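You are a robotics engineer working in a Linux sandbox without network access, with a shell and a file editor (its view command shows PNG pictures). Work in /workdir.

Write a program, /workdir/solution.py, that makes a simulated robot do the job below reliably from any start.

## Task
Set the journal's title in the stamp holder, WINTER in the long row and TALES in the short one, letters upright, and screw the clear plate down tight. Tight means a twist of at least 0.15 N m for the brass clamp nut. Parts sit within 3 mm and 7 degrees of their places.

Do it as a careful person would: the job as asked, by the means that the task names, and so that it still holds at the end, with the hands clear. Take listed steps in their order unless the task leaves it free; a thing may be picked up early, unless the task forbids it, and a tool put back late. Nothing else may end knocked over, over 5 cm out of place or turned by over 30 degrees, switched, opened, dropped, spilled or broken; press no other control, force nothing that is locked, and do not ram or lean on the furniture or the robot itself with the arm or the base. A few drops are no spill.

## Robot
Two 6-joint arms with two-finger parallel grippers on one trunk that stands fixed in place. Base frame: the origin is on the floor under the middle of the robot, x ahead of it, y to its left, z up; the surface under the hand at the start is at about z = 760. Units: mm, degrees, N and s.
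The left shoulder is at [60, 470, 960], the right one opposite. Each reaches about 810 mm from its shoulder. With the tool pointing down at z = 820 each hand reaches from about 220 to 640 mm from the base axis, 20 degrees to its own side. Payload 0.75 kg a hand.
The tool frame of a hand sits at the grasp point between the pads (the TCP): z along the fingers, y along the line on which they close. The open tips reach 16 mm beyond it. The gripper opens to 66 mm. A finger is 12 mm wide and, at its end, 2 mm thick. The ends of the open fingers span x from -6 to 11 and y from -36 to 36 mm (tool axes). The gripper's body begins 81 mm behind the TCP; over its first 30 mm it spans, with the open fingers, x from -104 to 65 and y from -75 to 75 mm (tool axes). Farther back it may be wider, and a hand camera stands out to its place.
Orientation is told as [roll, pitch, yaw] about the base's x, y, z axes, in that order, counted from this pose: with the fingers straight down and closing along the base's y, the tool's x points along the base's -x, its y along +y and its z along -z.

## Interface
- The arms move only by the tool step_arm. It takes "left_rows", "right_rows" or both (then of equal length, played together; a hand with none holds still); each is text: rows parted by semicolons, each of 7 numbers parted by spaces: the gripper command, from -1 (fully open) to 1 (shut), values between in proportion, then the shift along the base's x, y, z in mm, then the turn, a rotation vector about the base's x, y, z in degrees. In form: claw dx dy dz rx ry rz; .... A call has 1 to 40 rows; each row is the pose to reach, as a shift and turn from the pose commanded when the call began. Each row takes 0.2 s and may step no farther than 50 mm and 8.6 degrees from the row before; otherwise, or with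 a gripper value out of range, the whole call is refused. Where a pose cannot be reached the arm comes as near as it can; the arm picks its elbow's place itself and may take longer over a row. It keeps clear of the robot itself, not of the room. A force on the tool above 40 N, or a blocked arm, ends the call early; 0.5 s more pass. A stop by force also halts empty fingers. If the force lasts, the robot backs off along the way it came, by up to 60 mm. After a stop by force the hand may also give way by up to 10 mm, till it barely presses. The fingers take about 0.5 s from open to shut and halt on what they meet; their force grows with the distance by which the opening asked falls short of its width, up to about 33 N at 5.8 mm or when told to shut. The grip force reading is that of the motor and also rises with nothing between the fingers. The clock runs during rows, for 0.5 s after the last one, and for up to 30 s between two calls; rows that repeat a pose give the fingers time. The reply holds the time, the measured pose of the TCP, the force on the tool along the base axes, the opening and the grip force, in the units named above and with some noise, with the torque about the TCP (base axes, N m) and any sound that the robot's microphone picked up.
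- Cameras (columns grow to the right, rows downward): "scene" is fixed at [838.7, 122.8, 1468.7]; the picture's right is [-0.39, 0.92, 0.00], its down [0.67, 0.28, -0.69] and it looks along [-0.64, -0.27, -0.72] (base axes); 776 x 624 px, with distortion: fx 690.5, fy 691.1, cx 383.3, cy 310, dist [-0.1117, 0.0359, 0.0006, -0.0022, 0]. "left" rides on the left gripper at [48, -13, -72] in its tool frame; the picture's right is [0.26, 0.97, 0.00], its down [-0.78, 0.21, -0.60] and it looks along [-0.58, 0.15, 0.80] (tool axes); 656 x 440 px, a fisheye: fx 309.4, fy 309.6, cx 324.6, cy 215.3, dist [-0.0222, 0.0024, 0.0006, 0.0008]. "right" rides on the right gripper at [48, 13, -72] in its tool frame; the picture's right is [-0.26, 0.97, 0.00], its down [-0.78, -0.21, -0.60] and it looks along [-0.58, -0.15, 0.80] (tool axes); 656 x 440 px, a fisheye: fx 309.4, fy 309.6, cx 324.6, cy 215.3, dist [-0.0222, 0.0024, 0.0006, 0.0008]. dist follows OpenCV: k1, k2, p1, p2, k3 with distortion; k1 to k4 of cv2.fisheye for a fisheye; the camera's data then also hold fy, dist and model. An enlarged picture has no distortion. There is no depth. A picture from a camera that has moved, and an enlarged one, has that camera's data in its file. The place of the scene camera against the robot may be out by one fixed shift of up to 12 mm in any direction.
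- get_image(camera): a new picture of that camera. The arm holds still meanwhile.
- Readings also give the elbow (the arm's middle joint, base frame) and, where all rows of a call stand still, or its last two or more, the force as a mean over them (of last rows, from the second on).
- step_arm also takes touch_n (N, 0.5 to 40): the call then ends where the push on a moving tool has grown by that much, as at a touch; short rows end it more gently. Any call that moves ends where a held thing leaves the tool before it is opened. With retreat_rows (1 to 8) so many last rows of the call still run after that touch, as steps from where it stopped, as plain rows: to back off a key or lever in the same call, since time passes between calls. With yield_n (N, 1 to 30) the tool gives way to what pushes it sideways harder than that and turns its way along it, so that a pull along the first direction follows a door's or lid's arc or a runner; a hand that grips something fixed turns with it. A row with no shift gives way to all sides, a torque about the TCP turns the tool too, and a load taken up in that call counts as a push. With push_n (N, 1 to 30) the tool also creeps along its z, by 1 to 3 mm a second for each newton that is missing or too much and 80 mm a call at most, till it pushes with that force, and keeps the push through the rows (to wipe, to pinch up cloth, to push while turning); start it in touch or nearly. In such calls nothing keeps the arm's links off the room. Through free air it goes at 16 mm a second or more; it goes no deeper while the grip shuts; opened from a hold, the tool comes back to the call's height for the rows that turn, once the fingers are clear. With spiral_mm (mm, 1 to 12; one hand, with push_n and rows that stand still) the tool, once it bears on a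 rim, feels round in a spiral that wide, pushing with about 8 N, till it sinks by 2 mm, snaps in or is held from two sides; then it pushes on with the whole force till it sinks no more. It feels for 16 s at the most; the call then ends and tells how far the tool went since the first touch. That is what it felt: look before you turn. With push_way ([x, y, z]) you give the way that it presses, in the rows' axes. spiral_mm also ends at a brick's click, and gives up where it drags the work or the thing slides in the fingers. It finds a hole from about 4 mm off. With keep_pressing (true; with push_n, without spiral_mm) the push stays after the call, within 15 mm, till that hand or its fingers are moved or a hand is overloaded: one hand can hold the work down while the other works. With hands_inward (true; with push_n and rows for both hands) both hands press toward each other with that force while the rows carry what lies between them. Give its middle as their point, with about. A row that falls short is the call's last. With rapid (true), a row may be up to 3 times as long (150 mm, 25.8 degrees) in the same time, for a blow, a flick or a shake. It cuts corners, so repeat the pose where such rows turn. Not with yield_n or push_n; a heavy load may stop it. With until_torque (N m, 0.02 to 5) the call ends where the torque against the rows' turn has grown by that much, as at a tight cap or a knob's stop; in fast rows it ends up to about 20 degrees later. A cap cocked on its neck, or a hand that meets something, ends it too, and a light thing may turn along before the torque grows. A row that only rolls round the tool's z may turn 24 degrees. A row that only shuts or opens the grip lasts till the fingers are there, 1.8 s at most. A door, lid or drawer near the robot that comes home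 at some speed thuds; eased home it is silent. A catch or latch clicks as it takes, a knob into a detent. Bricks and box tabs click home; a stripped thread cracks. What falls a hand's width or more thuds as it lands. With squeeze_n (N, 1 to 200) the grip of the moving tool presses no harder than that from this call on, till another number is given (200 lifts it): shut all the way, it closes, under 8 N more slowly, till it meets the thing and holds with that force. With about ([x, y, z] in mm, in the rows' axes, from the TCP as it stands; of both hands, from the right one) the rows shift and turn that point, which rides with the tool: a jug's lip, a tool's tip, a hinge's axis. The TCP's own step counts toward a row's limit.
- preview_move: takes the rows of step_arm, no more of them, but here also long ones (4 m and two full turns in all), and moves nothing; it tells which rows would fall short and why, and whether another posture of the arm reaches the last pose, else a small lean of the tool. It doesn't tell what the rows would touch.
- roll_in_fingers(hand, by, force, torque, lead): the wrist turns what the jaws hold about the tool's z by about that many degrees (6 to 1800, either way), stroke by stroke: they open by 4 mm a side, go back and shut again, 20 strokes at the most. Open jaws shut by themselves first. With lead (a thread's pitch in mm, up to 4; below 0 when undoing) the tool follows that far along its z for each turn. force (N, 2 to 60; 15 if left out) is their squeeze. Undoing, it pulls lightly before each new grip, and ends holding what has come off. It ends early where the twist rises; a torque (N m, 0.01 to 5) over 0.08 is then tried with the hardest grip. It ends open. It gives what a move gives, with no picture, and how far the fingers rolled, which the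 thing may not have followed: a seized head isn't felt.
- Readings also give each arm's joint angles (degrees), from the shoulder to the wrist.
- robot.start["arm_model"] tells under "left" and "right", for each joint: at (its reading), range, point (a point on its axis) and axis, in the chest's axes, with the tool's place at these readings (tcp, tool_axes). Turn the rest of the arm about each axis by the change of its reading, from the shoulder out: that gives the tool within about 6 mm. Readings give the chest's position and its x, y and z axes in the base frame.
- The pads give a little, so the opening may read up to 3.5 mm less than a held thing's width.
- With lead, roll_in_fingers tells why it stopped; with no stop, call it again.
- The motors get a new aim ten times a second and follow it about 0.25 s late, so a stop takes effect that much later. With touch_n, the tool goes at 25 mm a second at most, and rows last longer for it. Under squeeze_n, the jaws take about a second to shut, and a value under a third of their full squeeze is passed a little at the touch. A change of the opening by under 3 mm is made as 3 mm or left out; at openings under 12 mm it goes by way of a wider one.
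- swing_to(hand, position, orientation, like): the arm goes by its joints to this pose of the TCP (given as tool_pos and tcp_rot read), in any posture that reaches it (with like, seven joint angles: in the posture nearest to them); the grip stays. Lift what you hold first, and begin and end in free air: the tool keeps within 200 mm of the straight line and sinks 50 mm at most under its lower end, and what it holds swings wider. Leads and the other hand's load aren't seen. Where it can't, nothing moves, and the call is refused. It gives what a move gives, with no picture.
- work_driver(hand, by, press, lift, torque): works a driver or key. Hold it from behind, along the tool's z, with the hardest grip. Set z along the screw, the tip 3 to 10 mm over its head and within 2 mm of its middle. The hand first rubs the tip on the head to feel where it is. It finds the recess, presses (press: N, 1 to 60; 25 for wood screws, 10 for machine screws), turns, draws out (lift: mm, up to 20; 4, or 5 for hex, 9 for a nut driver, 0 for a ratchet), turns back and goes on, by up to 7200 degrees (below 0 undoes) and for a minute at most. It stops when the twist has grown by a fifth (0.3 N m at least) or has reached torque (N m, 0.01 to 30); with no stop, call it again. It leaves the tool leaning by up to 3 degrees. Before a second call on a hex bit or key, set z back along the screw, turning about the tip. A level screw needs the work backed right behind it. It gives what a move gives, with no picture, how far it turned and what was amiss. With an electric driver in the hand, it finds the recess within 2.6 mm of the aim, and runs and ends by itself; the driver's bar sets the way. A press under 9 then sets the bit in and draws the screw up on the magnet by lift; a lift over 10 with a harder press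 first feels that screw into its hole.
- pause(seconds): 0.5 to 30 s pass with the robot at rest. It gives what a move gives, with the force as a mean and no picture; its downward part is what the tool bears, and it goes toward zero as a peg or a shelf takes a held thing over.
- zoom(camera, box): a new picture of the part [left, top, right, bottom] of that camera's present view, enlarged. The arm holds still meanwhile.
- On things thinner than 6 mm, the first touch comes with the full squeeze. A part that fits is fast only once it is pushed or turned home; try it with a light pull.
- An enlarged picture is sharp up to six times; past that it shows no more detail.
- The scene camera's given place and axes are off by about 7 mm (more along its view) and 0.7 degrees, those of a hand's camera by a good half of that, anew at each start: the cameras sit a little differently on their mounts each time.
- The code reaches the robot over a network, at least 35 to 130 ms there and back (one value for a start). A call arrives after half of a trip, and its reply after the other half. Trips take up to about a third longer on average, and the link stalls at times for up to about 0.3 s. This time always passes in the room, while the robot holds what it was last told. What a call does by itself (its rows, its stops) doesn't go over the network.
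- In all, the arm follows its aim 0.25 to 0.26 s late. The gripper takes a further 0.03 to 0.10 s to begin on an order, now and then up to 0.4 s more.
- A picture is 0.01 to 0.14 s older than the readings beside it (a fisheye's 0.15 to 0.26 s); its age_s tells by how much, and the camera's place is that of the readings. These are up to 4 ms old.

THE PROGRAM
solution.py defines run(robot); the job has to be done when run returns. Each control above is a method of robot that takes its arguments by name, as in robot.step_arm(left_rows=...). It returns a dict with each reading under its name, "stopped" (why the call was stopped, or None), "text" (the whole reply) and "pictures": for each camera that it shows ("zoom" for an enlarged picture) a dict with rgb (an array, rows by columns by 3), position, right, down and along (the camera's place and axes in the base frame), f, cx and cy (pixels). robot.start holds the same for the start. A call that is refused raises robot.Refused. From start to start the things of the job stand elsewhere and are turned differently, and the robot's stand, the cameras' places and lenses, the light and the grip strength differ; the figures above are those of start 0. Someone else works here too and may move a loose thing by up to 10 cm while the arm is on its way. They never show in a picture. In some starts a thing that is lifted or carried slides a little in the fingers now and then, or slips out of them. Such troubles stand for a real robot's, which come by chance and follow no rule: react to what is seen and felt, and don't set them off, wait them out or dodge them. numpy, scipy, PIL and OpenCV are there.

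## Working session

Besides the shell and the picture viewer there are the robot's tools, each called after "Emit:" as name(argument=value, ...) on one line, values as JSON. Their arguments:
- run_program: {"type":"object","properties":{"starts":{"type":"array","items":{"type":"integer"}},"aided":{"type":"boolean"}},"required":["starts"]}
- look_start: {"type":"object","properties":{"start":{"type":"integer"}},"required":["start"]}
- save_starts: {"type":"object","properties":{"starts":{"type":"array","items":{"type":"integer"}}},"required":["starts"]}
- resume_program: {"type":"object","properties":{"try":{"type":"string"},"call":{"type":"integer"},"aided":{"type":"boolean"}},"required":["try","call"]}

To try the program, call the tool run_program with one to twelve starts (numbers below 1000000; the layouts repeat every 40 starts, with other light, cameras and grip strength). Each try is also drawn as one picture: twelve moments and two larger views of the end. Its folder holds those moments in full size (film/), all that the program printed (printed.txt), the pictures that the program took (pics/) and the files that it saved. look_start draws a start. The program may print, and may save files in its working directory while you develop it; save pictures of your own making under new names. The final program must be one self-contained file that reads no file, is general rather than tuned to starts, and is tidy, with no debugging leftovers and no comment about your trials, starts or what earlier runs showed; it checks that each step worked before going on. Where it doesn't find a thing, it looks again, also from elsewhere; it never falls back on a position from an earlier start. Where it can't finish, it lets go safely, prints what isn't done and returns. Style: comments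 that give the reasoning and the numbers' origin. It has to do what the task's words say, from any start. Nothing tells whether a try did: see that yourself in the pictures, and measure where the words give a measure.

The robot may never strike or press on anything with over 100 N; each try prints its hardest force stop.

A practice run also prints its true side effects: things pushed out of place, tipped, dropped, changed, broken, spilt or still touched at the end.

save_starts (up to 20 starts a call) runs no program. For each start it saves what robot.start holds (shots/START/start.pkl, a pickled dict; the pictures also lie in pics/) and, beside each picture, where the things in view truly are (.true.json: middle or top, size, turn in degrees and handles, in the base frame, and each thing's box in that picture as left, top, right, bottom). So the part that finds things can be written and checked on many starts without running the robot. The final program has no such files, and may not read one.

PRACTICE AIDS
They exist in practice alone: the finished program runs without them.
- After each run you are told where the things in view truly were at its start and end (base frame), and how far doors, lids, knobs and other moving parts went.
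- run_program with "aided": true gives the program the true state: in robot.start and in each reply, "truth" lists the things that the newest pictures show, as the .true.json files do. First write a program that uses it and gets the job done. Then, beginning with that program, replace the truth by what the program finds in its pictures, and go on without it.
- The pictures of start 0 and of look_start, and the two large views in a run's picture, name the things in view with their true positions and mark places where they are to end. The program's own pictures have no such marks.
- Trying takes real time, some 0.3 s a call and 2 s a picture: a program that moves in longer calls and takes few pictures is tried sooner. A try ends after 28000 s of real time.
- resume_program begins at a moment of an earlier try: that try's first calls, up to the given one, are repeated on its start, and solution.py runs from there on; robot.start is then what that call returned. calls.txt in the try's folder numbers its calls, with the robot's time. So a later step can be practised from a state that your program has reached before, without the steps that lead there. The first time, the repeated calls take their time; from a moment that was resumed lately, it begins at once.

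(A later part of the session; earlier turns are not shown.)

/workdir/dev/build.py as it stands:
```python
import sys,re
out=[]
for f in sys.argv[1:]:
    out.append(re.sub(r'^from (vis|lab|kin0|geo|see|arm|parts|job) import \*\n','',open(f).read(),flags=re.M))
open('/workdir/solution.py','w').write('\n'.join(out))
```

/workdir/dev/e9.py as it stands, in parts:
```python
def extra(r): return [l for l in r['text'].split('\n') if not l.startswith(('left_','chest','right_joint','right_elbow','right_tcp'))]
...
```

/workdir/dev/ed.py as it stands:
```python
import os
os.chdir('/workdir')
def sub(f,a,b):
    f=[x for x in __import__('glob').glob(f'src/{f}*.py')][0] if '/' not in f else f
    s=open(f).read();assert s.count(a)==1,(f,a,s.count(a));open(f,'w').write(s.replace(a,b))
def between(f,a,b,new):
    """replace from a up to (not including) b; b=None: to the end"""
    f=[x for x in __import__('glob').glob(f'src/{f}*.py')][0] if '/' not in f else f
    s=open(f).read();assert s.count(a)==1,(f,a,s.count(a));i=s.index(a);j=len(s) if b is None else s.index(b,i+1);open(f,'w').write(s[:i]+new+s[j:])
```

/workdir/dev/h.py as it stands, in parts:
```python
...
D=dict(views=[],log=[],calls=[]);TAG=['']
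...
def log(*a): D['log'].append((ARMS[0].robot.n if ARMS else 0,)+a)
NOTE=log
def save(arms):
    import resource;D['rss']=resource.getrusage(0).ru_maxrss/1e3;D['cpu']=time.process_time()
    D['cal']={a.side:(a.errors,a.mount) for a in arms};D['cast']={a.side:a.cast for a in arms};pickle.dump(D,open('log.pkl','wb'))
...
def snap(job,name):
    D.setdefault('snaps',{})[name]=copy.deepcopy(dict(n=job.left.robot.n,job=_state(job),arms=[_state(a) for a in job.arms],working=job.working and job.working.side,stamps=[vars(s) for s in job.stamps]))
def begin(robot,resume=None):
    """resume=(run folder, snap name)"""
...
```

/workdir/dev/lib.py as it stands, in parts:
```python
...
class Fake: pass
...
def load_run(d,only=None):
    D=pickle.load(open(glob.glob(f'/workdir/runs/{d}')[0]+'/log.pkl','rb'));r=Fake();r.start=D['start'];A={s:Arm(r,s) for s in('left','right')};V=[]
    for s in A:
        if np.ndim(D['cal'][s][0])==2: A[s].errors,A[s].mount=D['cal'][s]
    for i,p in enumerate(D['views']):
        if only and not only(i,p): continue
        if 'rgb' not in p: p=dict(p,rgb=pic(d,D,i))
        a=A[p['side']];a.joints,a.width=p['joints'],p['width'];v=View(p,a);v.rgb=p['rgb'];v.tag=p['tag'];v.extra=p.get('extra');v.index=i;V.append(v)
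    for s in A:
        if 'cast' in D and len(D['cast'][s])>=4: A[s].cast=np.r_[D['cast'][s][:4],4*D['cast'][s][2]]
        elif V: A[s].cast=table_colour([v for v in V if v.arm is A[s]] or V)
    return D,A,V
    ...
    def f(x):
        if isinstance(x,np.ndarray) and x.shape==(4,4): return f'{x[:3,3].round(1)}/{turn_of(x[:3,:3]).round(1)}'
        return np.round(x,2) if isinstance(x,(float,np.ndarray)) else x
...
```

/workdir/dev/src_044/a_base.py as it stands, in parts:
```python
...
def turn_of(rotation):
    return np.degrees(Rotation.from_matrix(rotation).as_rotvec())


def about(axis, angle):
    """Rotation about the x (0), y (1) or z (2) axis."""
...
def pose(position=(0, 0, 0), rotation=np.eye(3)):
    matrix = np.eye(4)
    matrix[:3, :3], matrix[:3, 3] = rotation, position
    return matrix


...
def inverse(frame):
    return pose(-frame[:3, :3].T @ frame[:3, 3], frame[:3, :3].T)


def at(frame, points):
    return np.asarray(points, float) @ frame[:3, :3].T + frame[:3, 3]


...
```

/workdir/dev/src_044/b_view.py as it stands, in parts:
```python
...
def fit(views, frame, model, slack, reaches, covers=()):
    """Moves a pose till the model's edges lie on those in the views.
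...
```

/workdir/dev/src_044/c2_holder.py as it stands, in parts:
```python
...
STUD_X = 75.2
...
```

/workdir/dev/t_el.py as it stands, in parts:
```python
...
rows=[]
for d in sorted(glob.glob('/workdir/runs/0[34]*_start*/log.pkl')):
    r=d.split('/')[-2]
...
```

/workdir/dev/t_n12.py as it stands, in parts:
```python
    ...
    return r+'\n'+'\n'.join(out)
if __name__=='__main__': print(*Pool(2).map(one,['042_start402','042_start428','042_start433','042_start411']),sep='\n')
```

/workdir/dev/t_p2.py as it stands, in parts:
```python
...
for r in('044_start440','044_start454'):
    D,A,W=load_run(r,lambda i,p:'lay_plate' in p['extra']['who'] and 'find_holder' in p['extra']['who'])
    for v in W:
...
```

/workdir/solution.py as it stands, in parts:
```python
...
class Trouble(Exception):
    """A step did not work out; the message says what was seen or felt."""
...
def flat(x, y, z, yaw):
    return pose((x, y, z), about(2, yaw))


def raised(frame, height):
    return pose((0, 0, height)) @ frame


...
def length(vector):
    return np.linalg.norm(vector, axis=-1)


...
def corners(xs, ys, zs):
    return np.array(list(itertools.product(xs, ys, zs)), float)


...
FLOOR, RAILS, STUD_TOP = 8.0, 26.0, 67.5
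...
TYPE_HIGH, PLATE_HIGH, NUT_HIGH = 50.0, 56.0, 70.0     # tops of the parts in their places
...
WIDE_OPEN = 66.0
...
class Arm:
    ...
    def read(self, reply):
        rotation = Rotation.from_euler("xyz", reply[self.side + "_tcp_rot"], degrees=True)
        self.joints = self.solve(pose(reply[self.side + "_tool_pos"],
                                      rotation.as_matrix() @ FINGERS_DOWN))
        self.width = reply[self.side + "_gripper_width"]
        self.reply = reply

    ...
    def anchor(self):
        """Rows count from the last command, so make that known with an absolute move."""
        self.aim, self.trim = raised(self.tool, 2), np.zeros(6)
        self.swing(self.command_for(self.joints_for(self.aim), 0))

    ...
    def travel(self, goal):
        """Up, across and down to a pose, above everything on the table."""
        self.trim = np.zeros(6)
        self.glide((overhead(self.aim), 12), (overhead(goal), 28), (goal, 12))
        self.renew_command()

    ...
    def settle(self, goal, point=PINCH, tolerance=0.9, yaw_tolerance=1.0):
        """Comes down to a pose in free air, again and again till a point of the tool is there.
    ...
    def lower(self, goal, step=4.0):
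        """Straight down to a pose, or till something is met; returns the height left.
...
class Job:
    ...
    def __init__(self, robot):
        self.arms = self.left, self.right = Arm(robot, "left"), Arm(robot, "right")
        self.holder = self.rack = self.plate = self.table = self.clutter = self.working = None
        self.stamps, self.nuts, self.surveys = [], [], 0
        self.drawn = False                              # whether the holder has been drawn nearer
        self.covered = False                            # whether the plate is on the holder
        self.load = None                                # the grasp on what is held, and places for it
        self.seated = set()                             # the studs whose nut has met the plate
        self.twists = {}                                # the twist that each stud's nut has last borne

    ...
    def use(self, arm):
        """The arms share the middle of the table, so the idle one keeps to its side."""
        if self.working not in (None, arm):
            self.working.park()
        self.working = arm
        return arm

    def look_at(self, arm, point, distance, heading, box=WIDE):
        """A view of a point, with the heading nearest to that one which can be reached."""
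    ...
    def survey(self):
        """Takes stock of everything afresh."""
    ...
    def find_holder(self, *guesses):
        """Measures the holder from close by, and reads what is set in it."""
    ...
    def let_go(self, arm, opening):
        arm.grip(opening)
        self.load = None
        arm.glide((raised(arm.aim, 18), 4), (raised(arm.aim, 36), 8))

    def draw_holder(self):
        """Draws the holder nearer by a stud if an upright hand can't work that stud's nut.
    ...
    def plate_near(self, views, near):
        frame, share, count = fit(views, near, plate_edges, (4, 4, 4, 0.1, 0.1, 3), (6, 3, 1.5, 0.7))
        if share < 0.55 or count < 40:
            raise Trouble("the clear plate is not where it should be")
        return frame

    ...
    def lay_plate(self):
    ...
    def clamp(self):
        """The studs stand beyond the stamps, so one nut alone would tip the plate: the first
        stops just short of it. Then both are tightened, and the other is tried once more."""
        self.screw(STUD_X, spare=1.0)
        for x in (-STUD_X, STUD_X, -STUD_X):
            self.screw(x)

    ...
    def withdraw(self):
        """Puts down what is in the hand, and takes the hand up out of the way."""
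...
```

View /workdir/dev/p.png

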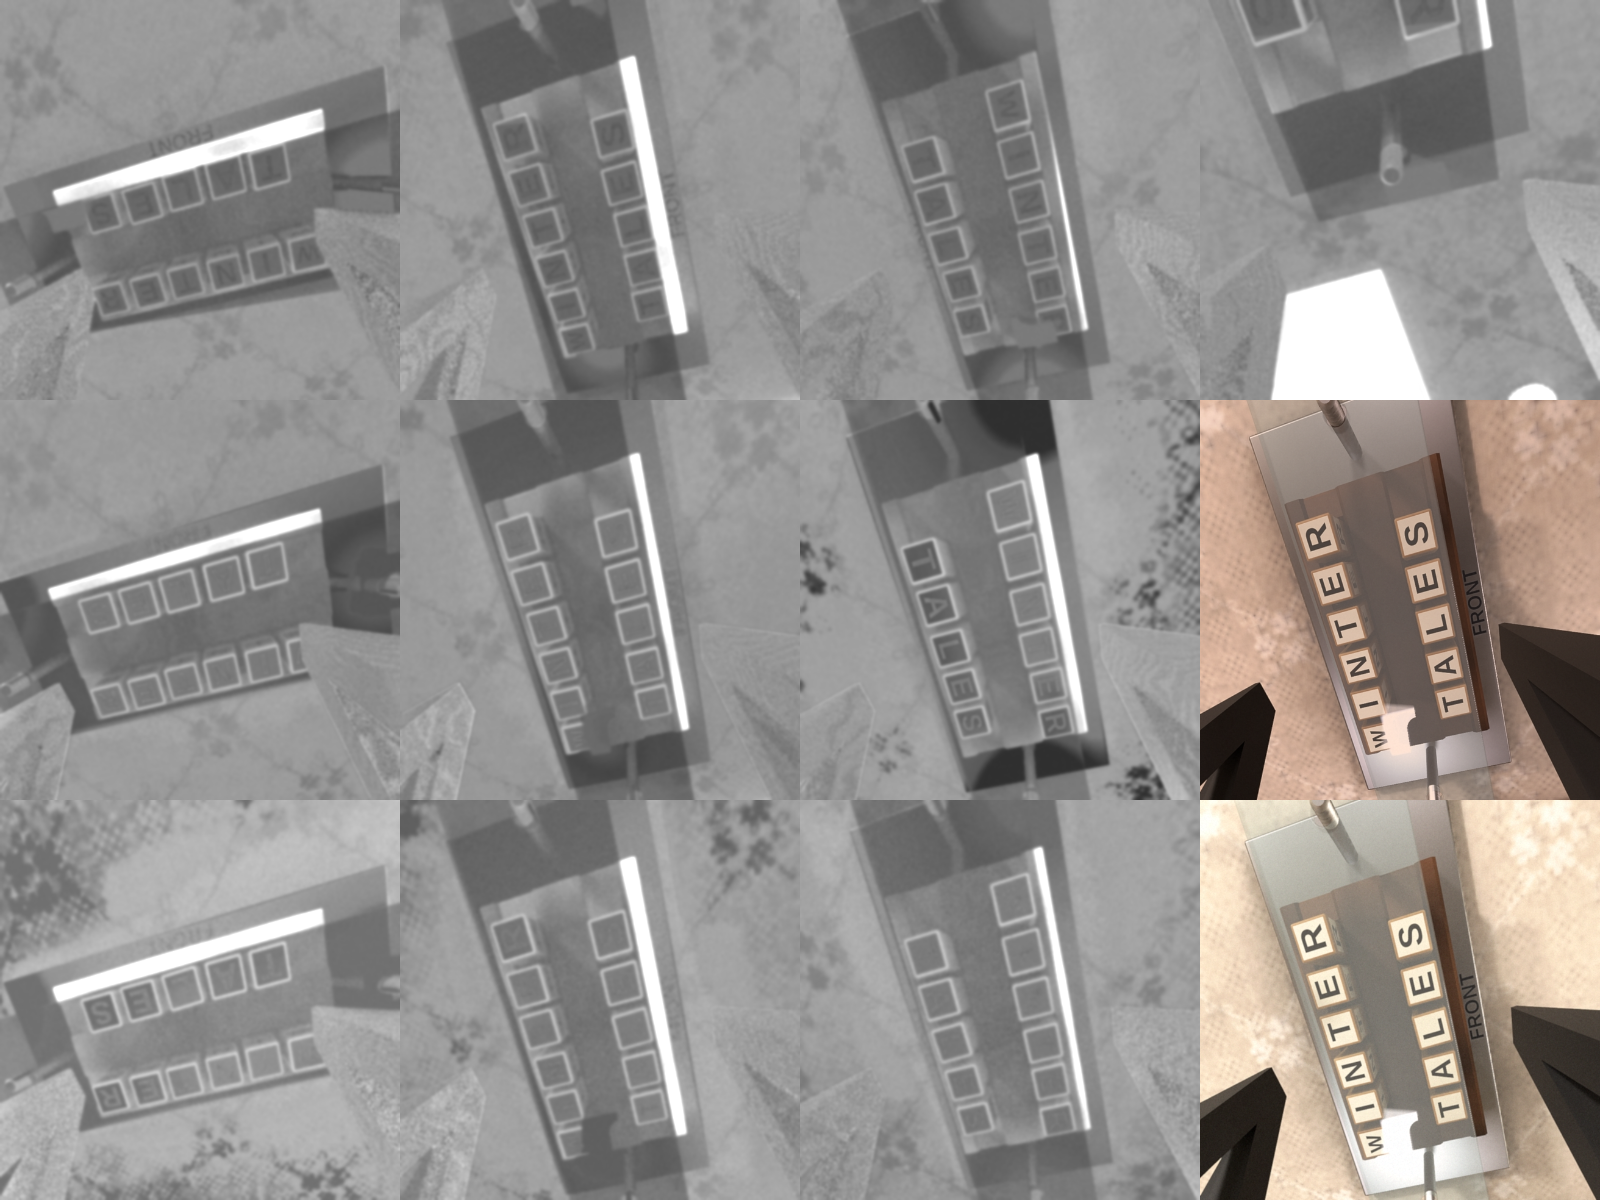

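```bash
cd /workdir/dev; cat > t_p3.py <<'E'
from lib import *
from multiprocessing import Pool
def plate_on(views, holder):
    guesses=[holder@pose((0,0,h),about(1,t)) for h,t in((56,0),(63,8),(63,-8),(73.5,0))]
    return [fit(views,g,plate_edges,(4,4,2,.5,1,3),(5,3,1.5,.7)) for g in guesses]
def rep(name,V,H):
    t=time.time();F=plate_on(V,H);t=time.time()-t
    b=max(F,key=lambda r:r[2]);R=inverse(H)@b[0];e=at(R,[(-STUD_X,0,0),(STUD_X,0,0)])-[(-STUD_X,0,56),(STUD_X,0,56)]
    return f"{name} n{[int(f[2]) for f in F]} sh{b[1]:.2f} ends {e.round(1).tolist()} roll {turn_of(R[:3,:3])[0]:.1f}"
def one(r):
    try: D,A,W=load_run(r,lambda i,p:'lay_plate' in p['extra'].get('who',()) and 'find_holder' in p['extra']['who'])
    except Exception as e: return ''
    if len(W)<3: return ''
    W=W[-3:];S=[s for k,s in D['snaps'].items() if isinstance(k,int) and k>=W[-1].extra['call']]
    if not S: return ''
    return rep(r,W,min(S,key=lambda s:s['n'])['job']['holder'])
if __name__=='__main__':
    R=[os.path.basename(d) for d in sorted(glob.glob('/workdir/runs/0[34]*_start*')) if os.path.exists(d+'/log.pkl') and d.split('/')[-1][:3] in('031','034','039','044')]
    with Pool(4) as p: print('\n'.join(filter(None,p.map(one,R))))
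E
nproc; time python3 t_p3.py
```

```text
2
031_start129 n[376, 252, 206, 265] sh0.86 ends [[-0.0, -0.7, -1.2], [-0.0, -0.2, -1.2]] roll 0.2
031_start130 n[288, 226, 216, 228] sh0.66 ends [[0.0, 0.1, -0.0], [0.0, 0.6, -0.7]] roll 0.1
031_start142 n[331, 288, 283, 318] sh0.76 ends [[-1.0, 1.2, 0.2], [-1.0, 0.8, -0.7]] roll -0.0
031_start146 n[318, 192, 191, 200] sh0.72 ends [[0.0, -1.1, -1.4], [0.0, -0.9, -1.1]] roll -0.2
031_start147 n[360, 220, 236, 184] sh0.83 ends [[-0.0, -0.9, -0.9], [-0.0, -0.9, -1.2]] roll 0.2
031_start148 n[370, 286, 340, 279] sh0.78 ends [[-0.6, 0.2, -1.1], [-0.6, 0.1, 0.5]] roll 0.1
031_start153 n[399, 389, 379, 388] sh0.86 ends [[-1.0, 0.5, -0.8], [-1.0, -0.1, -0.7]] roll 0.5
031_start155 n[248, 205, 241, 252] sh0.54 ends [[-24.9, -1.2, 6.5], [-25.0, -1.0, 2.1]] roll 0.0
034_start161 n[350, 228, 253, 215] sh0.81 ends [[-0.0, -0.7, -0.5], [-0.0, -0.7, -0.8]] roll -0.0
034_start162 n[323, 282, 259, 335] sh0.72 ends [[-13.5, 1.1, 0.8], [-13.5, 0.0, -1.1]] roll -0.5
034_start164 n[348, 183, 282, 172] sh0.81 ends [[-0.8, -0.1, -0.6], [-0.8, 0.1, -1.2]] roll 0.1
034_start166 n[347, 256, 321, 273] sh0.79 ends [[0.0, 0.5, -1.8], [0.0, 0.6, -0.5]] roll 0.1
034_start168 n[378, 202, 243, 373] sh0.87 ends [[0.0, -0.8, -1.3], [0.0, -0.9, -1.6]] roll -0.0
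034_start171 n[267, 238, 239, 263] sh0.62 ends [[-1.9, 1.1, 2.9], [-2.0, 0.6, 1.1]] roll -0.0
034_start172 n[330, 250, 241, 327] sh0.75 ends [[-1.5, 0.2, -0.8], [-1.5, 0.2, 0.7]] roll 0.3
034_start173 n[350, 304, 251, 316] sh0.80 ends [[-1.8, 0.7, -1.1], [-1.9, 0.2, 0.3]] roll -0.0
034_start174 n[367, 355, 319, 371] sh0.85 ends [[-1.1, -0.2, -0.0], [-1.1, 0.0, -0.7]] roll 0.3
034_start178 n[389, 212, 265, 184] sh0.88 ends [[-0.0, -0.1, -1.3], [-0.0, -0.5, -1.3]] roll 0.4
034_start180 n[359, 199, 246, 242] sh0.82 ends [[-0.0, -0.4, -0.5], [-0.0, -0.2, -1.5]] roll -0.2
034_start185 n[394, 377, 373, 391] sh0.90 ends [[-0.3, 0.2, -1.0], [-0.3, 0.4, -0.6]] roll 0.2
039_start322 n[312, 257, 226, 295] sh0.71 ends [[-0.1, 0.5, -1.3], [-0.1, 0.5, -1.1]] roll 0.1
039_start328 n[278, 226, 239, 125] sh0.64 ends [[-0.0, -0.3, -0.5], [-0.0, 0.2, -0.5]] roll -0.1
039_start333 n[341, 245, 228, 240] sh0.79 ends [[-0.0, -1.3, -1.3], [-0.0, -1.2, -0.8]] roll 0.3
039_start336 n[310, 266, 256, 241] sh0.71 ends [[-1.2, -0.7, -1.4], [-1.3, -0.4, 0.3]] roll 0.1
039_start338 n[274, 213, 193, 224] sh0.64 ends [[-1.3, 0.8, 1.3], [-1.3, 1.0, -0.6]] roll -0.1
039_start341 n[304, 233, 216, 185] sh0.69 ends [[0.0, -0.7, -0.6], [0.0, -0.1, -0.6]] roll 0.1
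039_start346 n[325, 213, 243, 200] sh0.74 ends [[0.0, -0.9, -0.9], [0.0, -1.0, -0.3]] roll -0.2
039_start350 n[353, 285, 308, 341] sh0.81 ends [[0.0, 0.7, -1.0], [0.0, 0.7, -1.4]] roll 0.0
039_start353 n[395, 344, 384, 376] sh0.86 ends [[-0.6, 0.3, -1.6], [-0.6, 0.6, -1.4]] roll 0.3
039_start355 n[303, 270, 263, 289] sh0.69 ends [[-0.5, 0.5, -0.1], [-0.5, 0.4, -0.4]] roll -0.0
039_start359 n[348, 340, 307, 342] sh0.80 ends [[-0.9, 1.1, -0.8], [-0.9, 0.9, -1.4]] roll -0.0
044_start440 n[361, 216, 265, 181] sh0.83 ends [[-1.1, -0.1, -1.2], [-1.1, -0.9, -0.7]] roll 0.3
044_start443 n[318, 284, 302, 255] sh0.73 ends [[-1.9, 0.0, -1.0], [-1.9, 0.4, 0.7]] roll 0.1
044_start445 n[339, 205, 261, 201] sh0.78 ends [[0.6, 0.1, -1.9], [0.6, -0.1, 0.0]] roll 0.0
044_start448 n[405, 247, 341, 229] sh0.93 ends [[-0.3, -0.3, -1.2], [-0.3, 0.3, -1.0]] roll 0.1
044_start451 n[317, 241, 268, 230] sh0.72 ends [[0.0, 0.4, 0.9], [0.0, 0.3, -0.5]] roll -0.1
044_start454 n[236, 181, 205, 249] sh0.57 ends [[-0.1, 0.5, 0.1], [-0.1, 0.6, 1.0]] roll -0.2
044_start458 n[321, 251, 275, 317] sh0.76 ends [[-0.0, -0.4, 4.0], [-0.0, -0.8, 6.4]] roll 0.4
044_start460 n[366, 208, 319, 191] sh0.84 ends [[-0.1, -0.6, 0.3], [-0.1, -0.9, -1.1]] roll -0.2
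044_start462 n[319, 283, 260, 315] sh0.73 ends [[-0.0, 0.3, -0.9], [-0.0, -0.0, 0.1]] roll 0.5
044_start468 n[307, 303, 243, 276] sh0.65 ends [[0.3, -1.0, 0.7], [0.3, -1.2, -0.1]] roll 0.2
044_start473 n[260, 263, 223, 250] sh0.56 ends [[4.5, -0.1, 7.7], [3.9, 0.3, -5.5]] roll -0.1
044_start476 n[362, 336, 333, 359] sh0.80 ends [[-1.2, 1.2, 0.7], [-1.2, 1.1, -0.8]] roll -0.2
real	0m4.145s
user	0m7.602s
sys	0m0.293s
```

```bash
cd /workdir; sed -n 345,412p src/f_job.py; sed -n 20,60p src/c3_parts.py; sed -n 600,650p src/f_job.py; cat dev/e13.py | head -50
```

```text
            else:
                return
        raise Trouble("the stamps do not stay where they are put")

    # ------------------------------------------------------------ the plate

    def plate_near(self, views, near):
        frame, share, count = fit(views, near, plate_edges, (4, 4, 4, 0.1, 0.1, 3), (6, 3, 1.5, 0.7))
        NOTE("plate", share, count, inverse(near) @ frame)
        if share < 0.55 or count < 40:
            raise Trouble("the clear plate is not where it should be")
        return frame

    def take_plate(self, place):
        """Picks the plate up so that it can be put in that place; returns its pose in the hand."""
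        arm = self.right
        arm.opening = WIDE_OPEN
        if self.plate is None:
            raise Trouble("the clear plate was not found")
        views = [view for x in (-60, 60) for heading in (-90, 90)
                 for view in self.look_at(arm, at(self.plate, (x, 0, 0)), 150, heading)]
        self.plate = self.plate_near(views, self.plate)
        # The tips pass under the plate if it lies on its ribs; on the table they must stay higher.
        higher, obstacles = max(0, TABLE + 1 + PLATE_DEPTH - self.plate[2, 3]), self.obstacles(self.plate)
        choice = cheapest((effort(arm, grasp, raised(plate, higher + 3), obstacles)
                           + effort(arm, grasp, place, Obstacles([])), grasp, plate)
                          for grasp in PLATE_GRASPS for plate in (self.plate, self.plate @ flat(0, 0, 0, 180)))
        if choice is None:
            raise Trouble("the clear plate is out of reach")
        _, grasp, plate = choice
        arm.opening = grasp.opening
        arm.travel(raised(plate @ grasp.tool, 45))
        self.plate_near([arm.look(BEHIND)], plate)
        self.plate = None
        gripped = raised(plate, higher)
        return self.take(arm, gripped, grasp, PLATE_DEPTH, [gripped]) @ pose((0, 0, -higher))

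    def lay_plate(self):
        arm, place = self.right, pose((0, 0, PLATE_HIGH))
        held = self.take_plate(self.holder @ place)
        for _ in range(3):
            arm.travel(raised(self.holder @ place @ inverse(held), 40))
            view = arm.look(BEHIND)
            # If it is not to be seen, touch has to tell whether it has slid in the fingers.
            seen = held_plate(view, view.tool @ held)
            held = held if seen is None else inverse(view.tool) @ seen
            self.follow_holder([arm.look(WIDE)])
            goal = self.holder @ place @ inverse(held)
            # The studs stand 17.5 mm over the stamps, and the plate's holes leave 2 mm round them.
            arm.settle(raised(goal, 27), held[:3, 3], 0.7, 0.3)
            left = arm.lower(goal)
            for radius in (2, 3.5):
                if left > 3:
                    arm.stir(radius)
                    left = arm.lower(goal)
            NOTE("plate left", left)
            # With one end on a stud it would be 7 mm too high.
            if left < 6:
                break
            arm.glide((raised(arm.aim, 20), 4))
        else:
            raise Trouble("the clear plate does not go over the studs")
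        self.let_go(arm, WIDE_OPEN)
        self.find_holder(self.holder)
        if not self.covered:
            raise Trouble("the clear plate is not on the holder")

    # ------------------------------------------------------------ the nuts
    frame, share, _ = fit(views, frame, lambda view, frame: outline(view, frame, RACK, WARM, step=3),
                          (4, 4, 0.1, 0.01, 0.01, 3), (5, 3, 1.5), [at(stamp, STAMP) for stamp in stamps])
    return frame if share > 0.5 else None


def plate_edges(view, frame):
    return outline(view, frame, PLATE, TINT, -1, 2)


def find_plate(views):
    """The plate, on the ribs of its board or flat on the table, by the step in tint round it."""
    def pattern(x, y):
        return np.gradient(cv2.GaussianBlur(np.float32(~within(x, y, 90, 27)), (0, 0), 0.8))

    fits = []
    for height in (TABLE + 19, TABLE + 3):
        grid, maps, _ = plan_view(views, (400, -300), 330, 2.0, height)
        # Stronger steps count no more than the plate's own, of 0.03 a cell.
        slopes = np.clip(np.gradient(maps[RED]), -0.03, 0.03)
        frame, _ = best_match(grid, slopes, pattern, 96, range(0, 180, 2), cv2.TM_CCORR)
        fits.append(fit(views, raised(frame, 3), plate_edges, (4, 4, 4, 0.1, 0.1, 3), (5, 3, 1.5, 0.7)))
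    frame, share, _ = max(fits, key=lambda result: result[1])
    return frame if share > 0.5 else None


def held_plate(view, expected):
    """The pose of the plate in the fingers, or None: against a glaring table it is not to be seen.

    Between the pads it can only slide in their plane and swing about their line.
    """
    def model(view, frame):
        return np.vstack([outline(view, frame, PLATE, channel, -1, 2) for channel in (TINT, LIGHT)])

    pinch = view.tool @ pose(PINCH)
    guesses = [pinch @ pose((x, 0, z), about(1, swing)) @ inverse(pinch) @ expected
               for x in (0, -6, 6, -12, 12) for z in (0, 4) for swing in (0, -5, 5, -10, 10)]
    fits = [fit([view], guess, model, (4, 0.7, 2, 0.5, 3, 0.7), (4, 2, 1, 0.7)) for guess in guesses]
    frame, share, _ = max(fits, key=lambda result: result[2])
    NOTE("held plate", share, inverse(expected) @ frame)
    return frame if share > 0.6 else None

            arm.travel(raised(goal, 30))
            arm.lower(raised(goal, -10), 3)
        self.let_go(arm, min(arm.width + 9, WIDE_OPEN))
        arm.travel(overhead(arm.aim))

    def attempt(self):
        """Takes stock and does what is left to do."""
        for arm in self.arms:
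            if arm.command is None:
                self.use(arm).anchor()
        self.survey()
        if not self.covered:
            self.draw_holder()
            self.set_letters()
            # Again, in case a stamp stood in its way.
            self.draw_holder()
            self.lay_plate()
        self.clamp()

    def left_to_do(self):
        if self.covered:
            return "screwing the plate down tight"
        placed = [] if self.holder is None else self.title_in(self.holder)
        letters = [f"setting {place[0]}" for place in TITLE if place not in placed]
        return ", ".join(letters + ["laying the plate on", "screwing it down"])


def run(robot):
    job, troubles, done = Job(robot), [], False
    # After a trouble the job is taken up from a fresh look, unless that has stopped helping.
    while not done and len(troubles) < 16 and not (len(troubles) > 3 and len(set(troubles[-4:])) == 1):
        try:
            job.attempt()
            done = True
        except (Trouble, robot.Refused) as trouble:
            print(f"Trouble: {trouble}.")
            NOTE("trouble", str(trouble))
            troubles.append(str(trouble))
            with contextlib.suppress(Trouble, robot.Refused):
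                job.withdraw()
    with contextlib.suppress(Trouble, robot.Refused):
        job.working.park()
    if done:
        print("The title is set, and clamped with {:.2f} and {:.2f} N m.".format(*job.twists.values()))
    else:
        print(f"Not done: {job.left_to_do()}.")
def tumble(job,nut,stages,rng):
    clutter=job.clutter[length(job.clutter-nut[:3,3])>45]
    P=Planner(job.arms,job.obstacles(nut,clutter=clutter),job.table);spots=[r[:2,3] for r in P.rests(True)[::12]];rng.shuffle(spots)
    for tilt,h,nx in stages:
        rests=[nut_pose((*p,TABLE+h),yaw,tilt) for p in spots for yaw in range(0,360,30)]
        starts=[nut@flat(0,0,0,s) for s in range(0,360,30)]
        m=cheapest(mv+(s,) for s in starts for mv in [P.move(s,rests,lambda r:min(effort(job.right,g,r,P.obstacles) for g in nx),FETCHING_GRASPS)] if mv)
        if m: break
    else: raise Trouble('no tumble')
    _,arm,grasp,rest,frame=m;log('tumble',rest,arm.side)
    job.nut_near=lambda v,n,r=0:n
    try: held=job.take_nut(arm,nut,frame,grasp,FETCHING_DEPTH)
    finally: del job.nut_near
    job.set_down(arm,held,rest,False);job.let_go(arm,grasp.opening);job.find_nut(rest)
def tilts(job): return [int(arc_of(n[2,2])) for n in job.nuts]
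def trial(job,k,steps,rng):
    job.nuts.sort(key=lambda n:-n[2,3]);others=[n for n in job.nuts if is_lying(n)]
    up=[n for n in job.nuts if not is_lying(n)]
    if not up: return
    keep=[n for n in job.nuts if n is not up[0]];nut=up[0]
    for _ in range(4):
        now=round(arc_of(nut[2,2])/90)
        if now==steps: break
        tumble(job,nut,[(180,5,FETCHING_GRASPS),(90,12,TIPPING_GRASPS)] if now==1 else [(90,12,FETCHING_GRASPS),(0,9,RIGHTING_GRASPS)],rng);new=[n for n in job.nuts if not any(n is o for o in keep)]
        if not new: print('lost');return
        nut=new[0]
    print('made',int(arc_of(nut[2,2])),end=' ')
    for _ in range(4):
        if not is_lying(nut): break
        job.nuts.sort(key=lambda n:n is not nut);log('fetch',nut);t=time.process_time();all_=job.nuts
        clutter=job.clutter[length(job.clutter-nut[:3,3])>45]
        if Planner(job.arms,job.obstacles(nut,clutter=clutter),job.table).fetch_nut(nut) is None: print('nomove');return
        log('planned',time.process_time()-t);job.fetch_nut()
        new=[n for n in job.nuts if not any(n is o for o in keep)]
        if not new: print('lost');return
        nut=new[0];print('->',int(arc_of(nut[2,2])),end=' ')
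    print()
def guarded(job,f,*a):
    try: f(*a)
    except (Trouble,job.right.robot.Refused) as t:
        log('trouble',str(t));print('T',str(t)[:50])
        with contextlib.suppress(Trouble,job.right.robot.Refused): job.withdraw()
        job.survey()
def run(robot):
    job=begin(robot);rng=np.random.default_rng(int(robot.start['right_tool_pos'][0]*10))
    try:
        for arm in job.arms: job.use(arm).anchor()
        job.survey();print(tilts(job))
        for k,steps in enumerate((1,2)): guarded(job,trial,job,k,steps,rng)
        print(tilts(job))
```

```bash
cd /workdir/dev; cat > x.py <<'E'
from ed import *
sub('c3','''def held_plate(view, expected):''','''def plate_on(views, holder):
    """The pose of the plate on the holder, or None. It lies on the stamps, or on the tip of one
    stud and the far end of the title, which tilts it by 8 degrees, or on the tips of both."""
    guesses = [holder @ flat(0, aside, height, yaw) @ pose(rotation=about(1, tilt))
               for height, tilt in ((PLATE_HIGH, 0), (63, 8), (63, -8), (STUD_TOP + 6, 0))
               for aside in (0, -7, 7) for yaw in (0, -5, 5)]
    fits = [fit(views, guess, plate_edges, (4, 4, 2, 0.5, 1, 3), (5, 3, 1.5, 0.7)) for guess in guesses]
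    frame, share, _ = max(fits, key=lambda result: result[2])
    NOTE("plate on", share, inverse(holder) @ frame)
    return frame if share > 0.5 else None


def held_plate(view, expected):''')
sub('f','''    def take_plate(self, place):
        """Picks the plate up so that it can be put in that place; returns its pose in the hand."""
        arm = self.right
        arm.opening = WIDE_OPEN
        if self.plate is None:
            raise Trouble("the clear plate was not found")
        views = [view for x in (-60, 60) for heading in (-90, 90)
                 for view in self.look_at(arm, at(self.plate, (x, 0, 0)), 150, heading)]
        self.plate = self.plate_near(views, self.plate)
''','''    def look_at_ends(self, plate):
        self.right.opening = WIDE_OPEN
        return [view for x in (-60, 60) for heading in (-90, 90)
                for view in self.look_at(self.right, at(plate, (x, 0, 0)), 150, heading)]

    def take_plate(self, place):
        """Picks the plate up so that it can be put in that place; returns its pose in the hand."""
        arm = self.right
        if self.plate is None:
            raise Trouble("the clear plate was not found")
        self.plate = self.plate_near(self.look_at_ends(self.plate), self.plate)
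''')
sub('f','''            # With one end on a stud it would be 7 mm too high.
            if left < 6:
''','''            # Down, it reads under 2 mm too high; with one end on a stud, 3.5 mm and more.
            if left <= 3:
''')
sub('f','''            raise Trouble("the clear plate is not on the holder")
''','''            raise Trouble("the clear plate is not on the holder")

    def check_plate(self):
        """Looks whether the plate on the holder is down; if it is caught, it is taken into stock."""
        place = self.holder @ pose((0, 0, PLATE_HIGH))
        plate = plate_on(self.look_at_ends(place), self.holder)
        # On a stud's tip an end is 17.5 mm too high. Where glare hides the plate, touch has to do.
        ends = corners((-STUD_X, STUD_X), [0], [0])
        self.threaded = plate is None or length(at(plate, ends) - at(place, ends)).max() < 9
        self.plate = None if self.threaded else plate

    def thread_plate(self):
        """Lays the plate on, and again if need be, till it is seen to be down over both studs."""
        for _ in range(4):
            if self.covered:
                self.check_plate()
            if self.threaded:
                return
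            self.lay_plate()
        raise Trouble("the clear plate stays caught on a stud")
''')
sub('f','''            self.draw_holder()
            self.lay_plate()
        self.clamp()
''','''            self.draw_holder()
        if not self.threaded:
            self.thread_plate()
        self.clamp()
''')
sub('f','''        if self.covered:
            return "screwing the plate down tight"
''','''        if self.threaded:
            return "screwing the plate down tight"
''')
sub('f','''# whether the plate is on the holder
''','''# whether the plate is on the holder
        self.threaded = False                           # whether it is down over both studs
''')
E
python3 x.py; cat > e14.py <<'E'
def guarded(job,f,*a):
    try: f(*a);return True
    except (Trouble,job.right.robot.Refused) as t:
        log('trouble',str(t));print('T',str(t)[:50])
        with contextlib.suppress(Trouble,job.right.robot.Refused): job.withdraw()
        job.survey();return False
def mislay(job,E,drop):
    arm,place=job.right,pose((0,0,PLATE_HIGH));job.plate=job.holder@place;job.threaded=False
    held=job.take_plate(job.holder@place);goal=job.holder@E@place@inverse(held)
    arm.travel(raised(goal,40));arm.settle(raised(goal,27),held[:3,3],0.7,0.3)
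    left=0 if drop else arm.lower(goal)
    log('mislaid',E,drop,left);job.let_go(arm,WIDE_OPEN);job.find_holder(job.holder)
def pivot(x,a): return pose((x,0,0))@flat(0,0,0,a)@pose((-x,0,0))
def until(job,f):
    for _ in range(3):
        if guarded(job,f): return True
    return False
def run(robot):
    job=begin(robot);rng=np.random.default_rng(int(robot.start['right_tool_pos'][0]*10));s=lambda:rng.choice([-1,1])
    try:
        for arm in job.arms: job.use(arm).anchor()
        job.survey()
        until(job,job.draw_holder);until(job,job.set_letters)
        if not until(job,job.thread_plate): return
        for E,drop in[(pivot(s()*STUD_X,s()*rng.uniform(2,6)),0),(flat(s()*rng.uniform(3,7),s()*rng.uniform(2,7),0,rng.uniform(-2,2)),1),(pivot(s()*STUD_X,s()*rng.uniform(2,8)),1)]:
            snap(job,job.left.robot.n)
            if not guarded(job,mislay,job,E,drop) and job.covered: continue
            n=len(D['log']);ok=until(job,job.thread_plate);print(ok,[round(l[2],2) for l in D['log'][n:] if l[1]=='plate on'],end='; ')
            if not ok: break
    except Exception: print(traceback.format_exc()[-700:])
    finally: save(job.arms)
E
python3 build.py ../src/*.py h.py e14.py; cd ..; python3 -c "import ast;ast.parse(open('solution.py').read())"
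```

```text
(no output)
```

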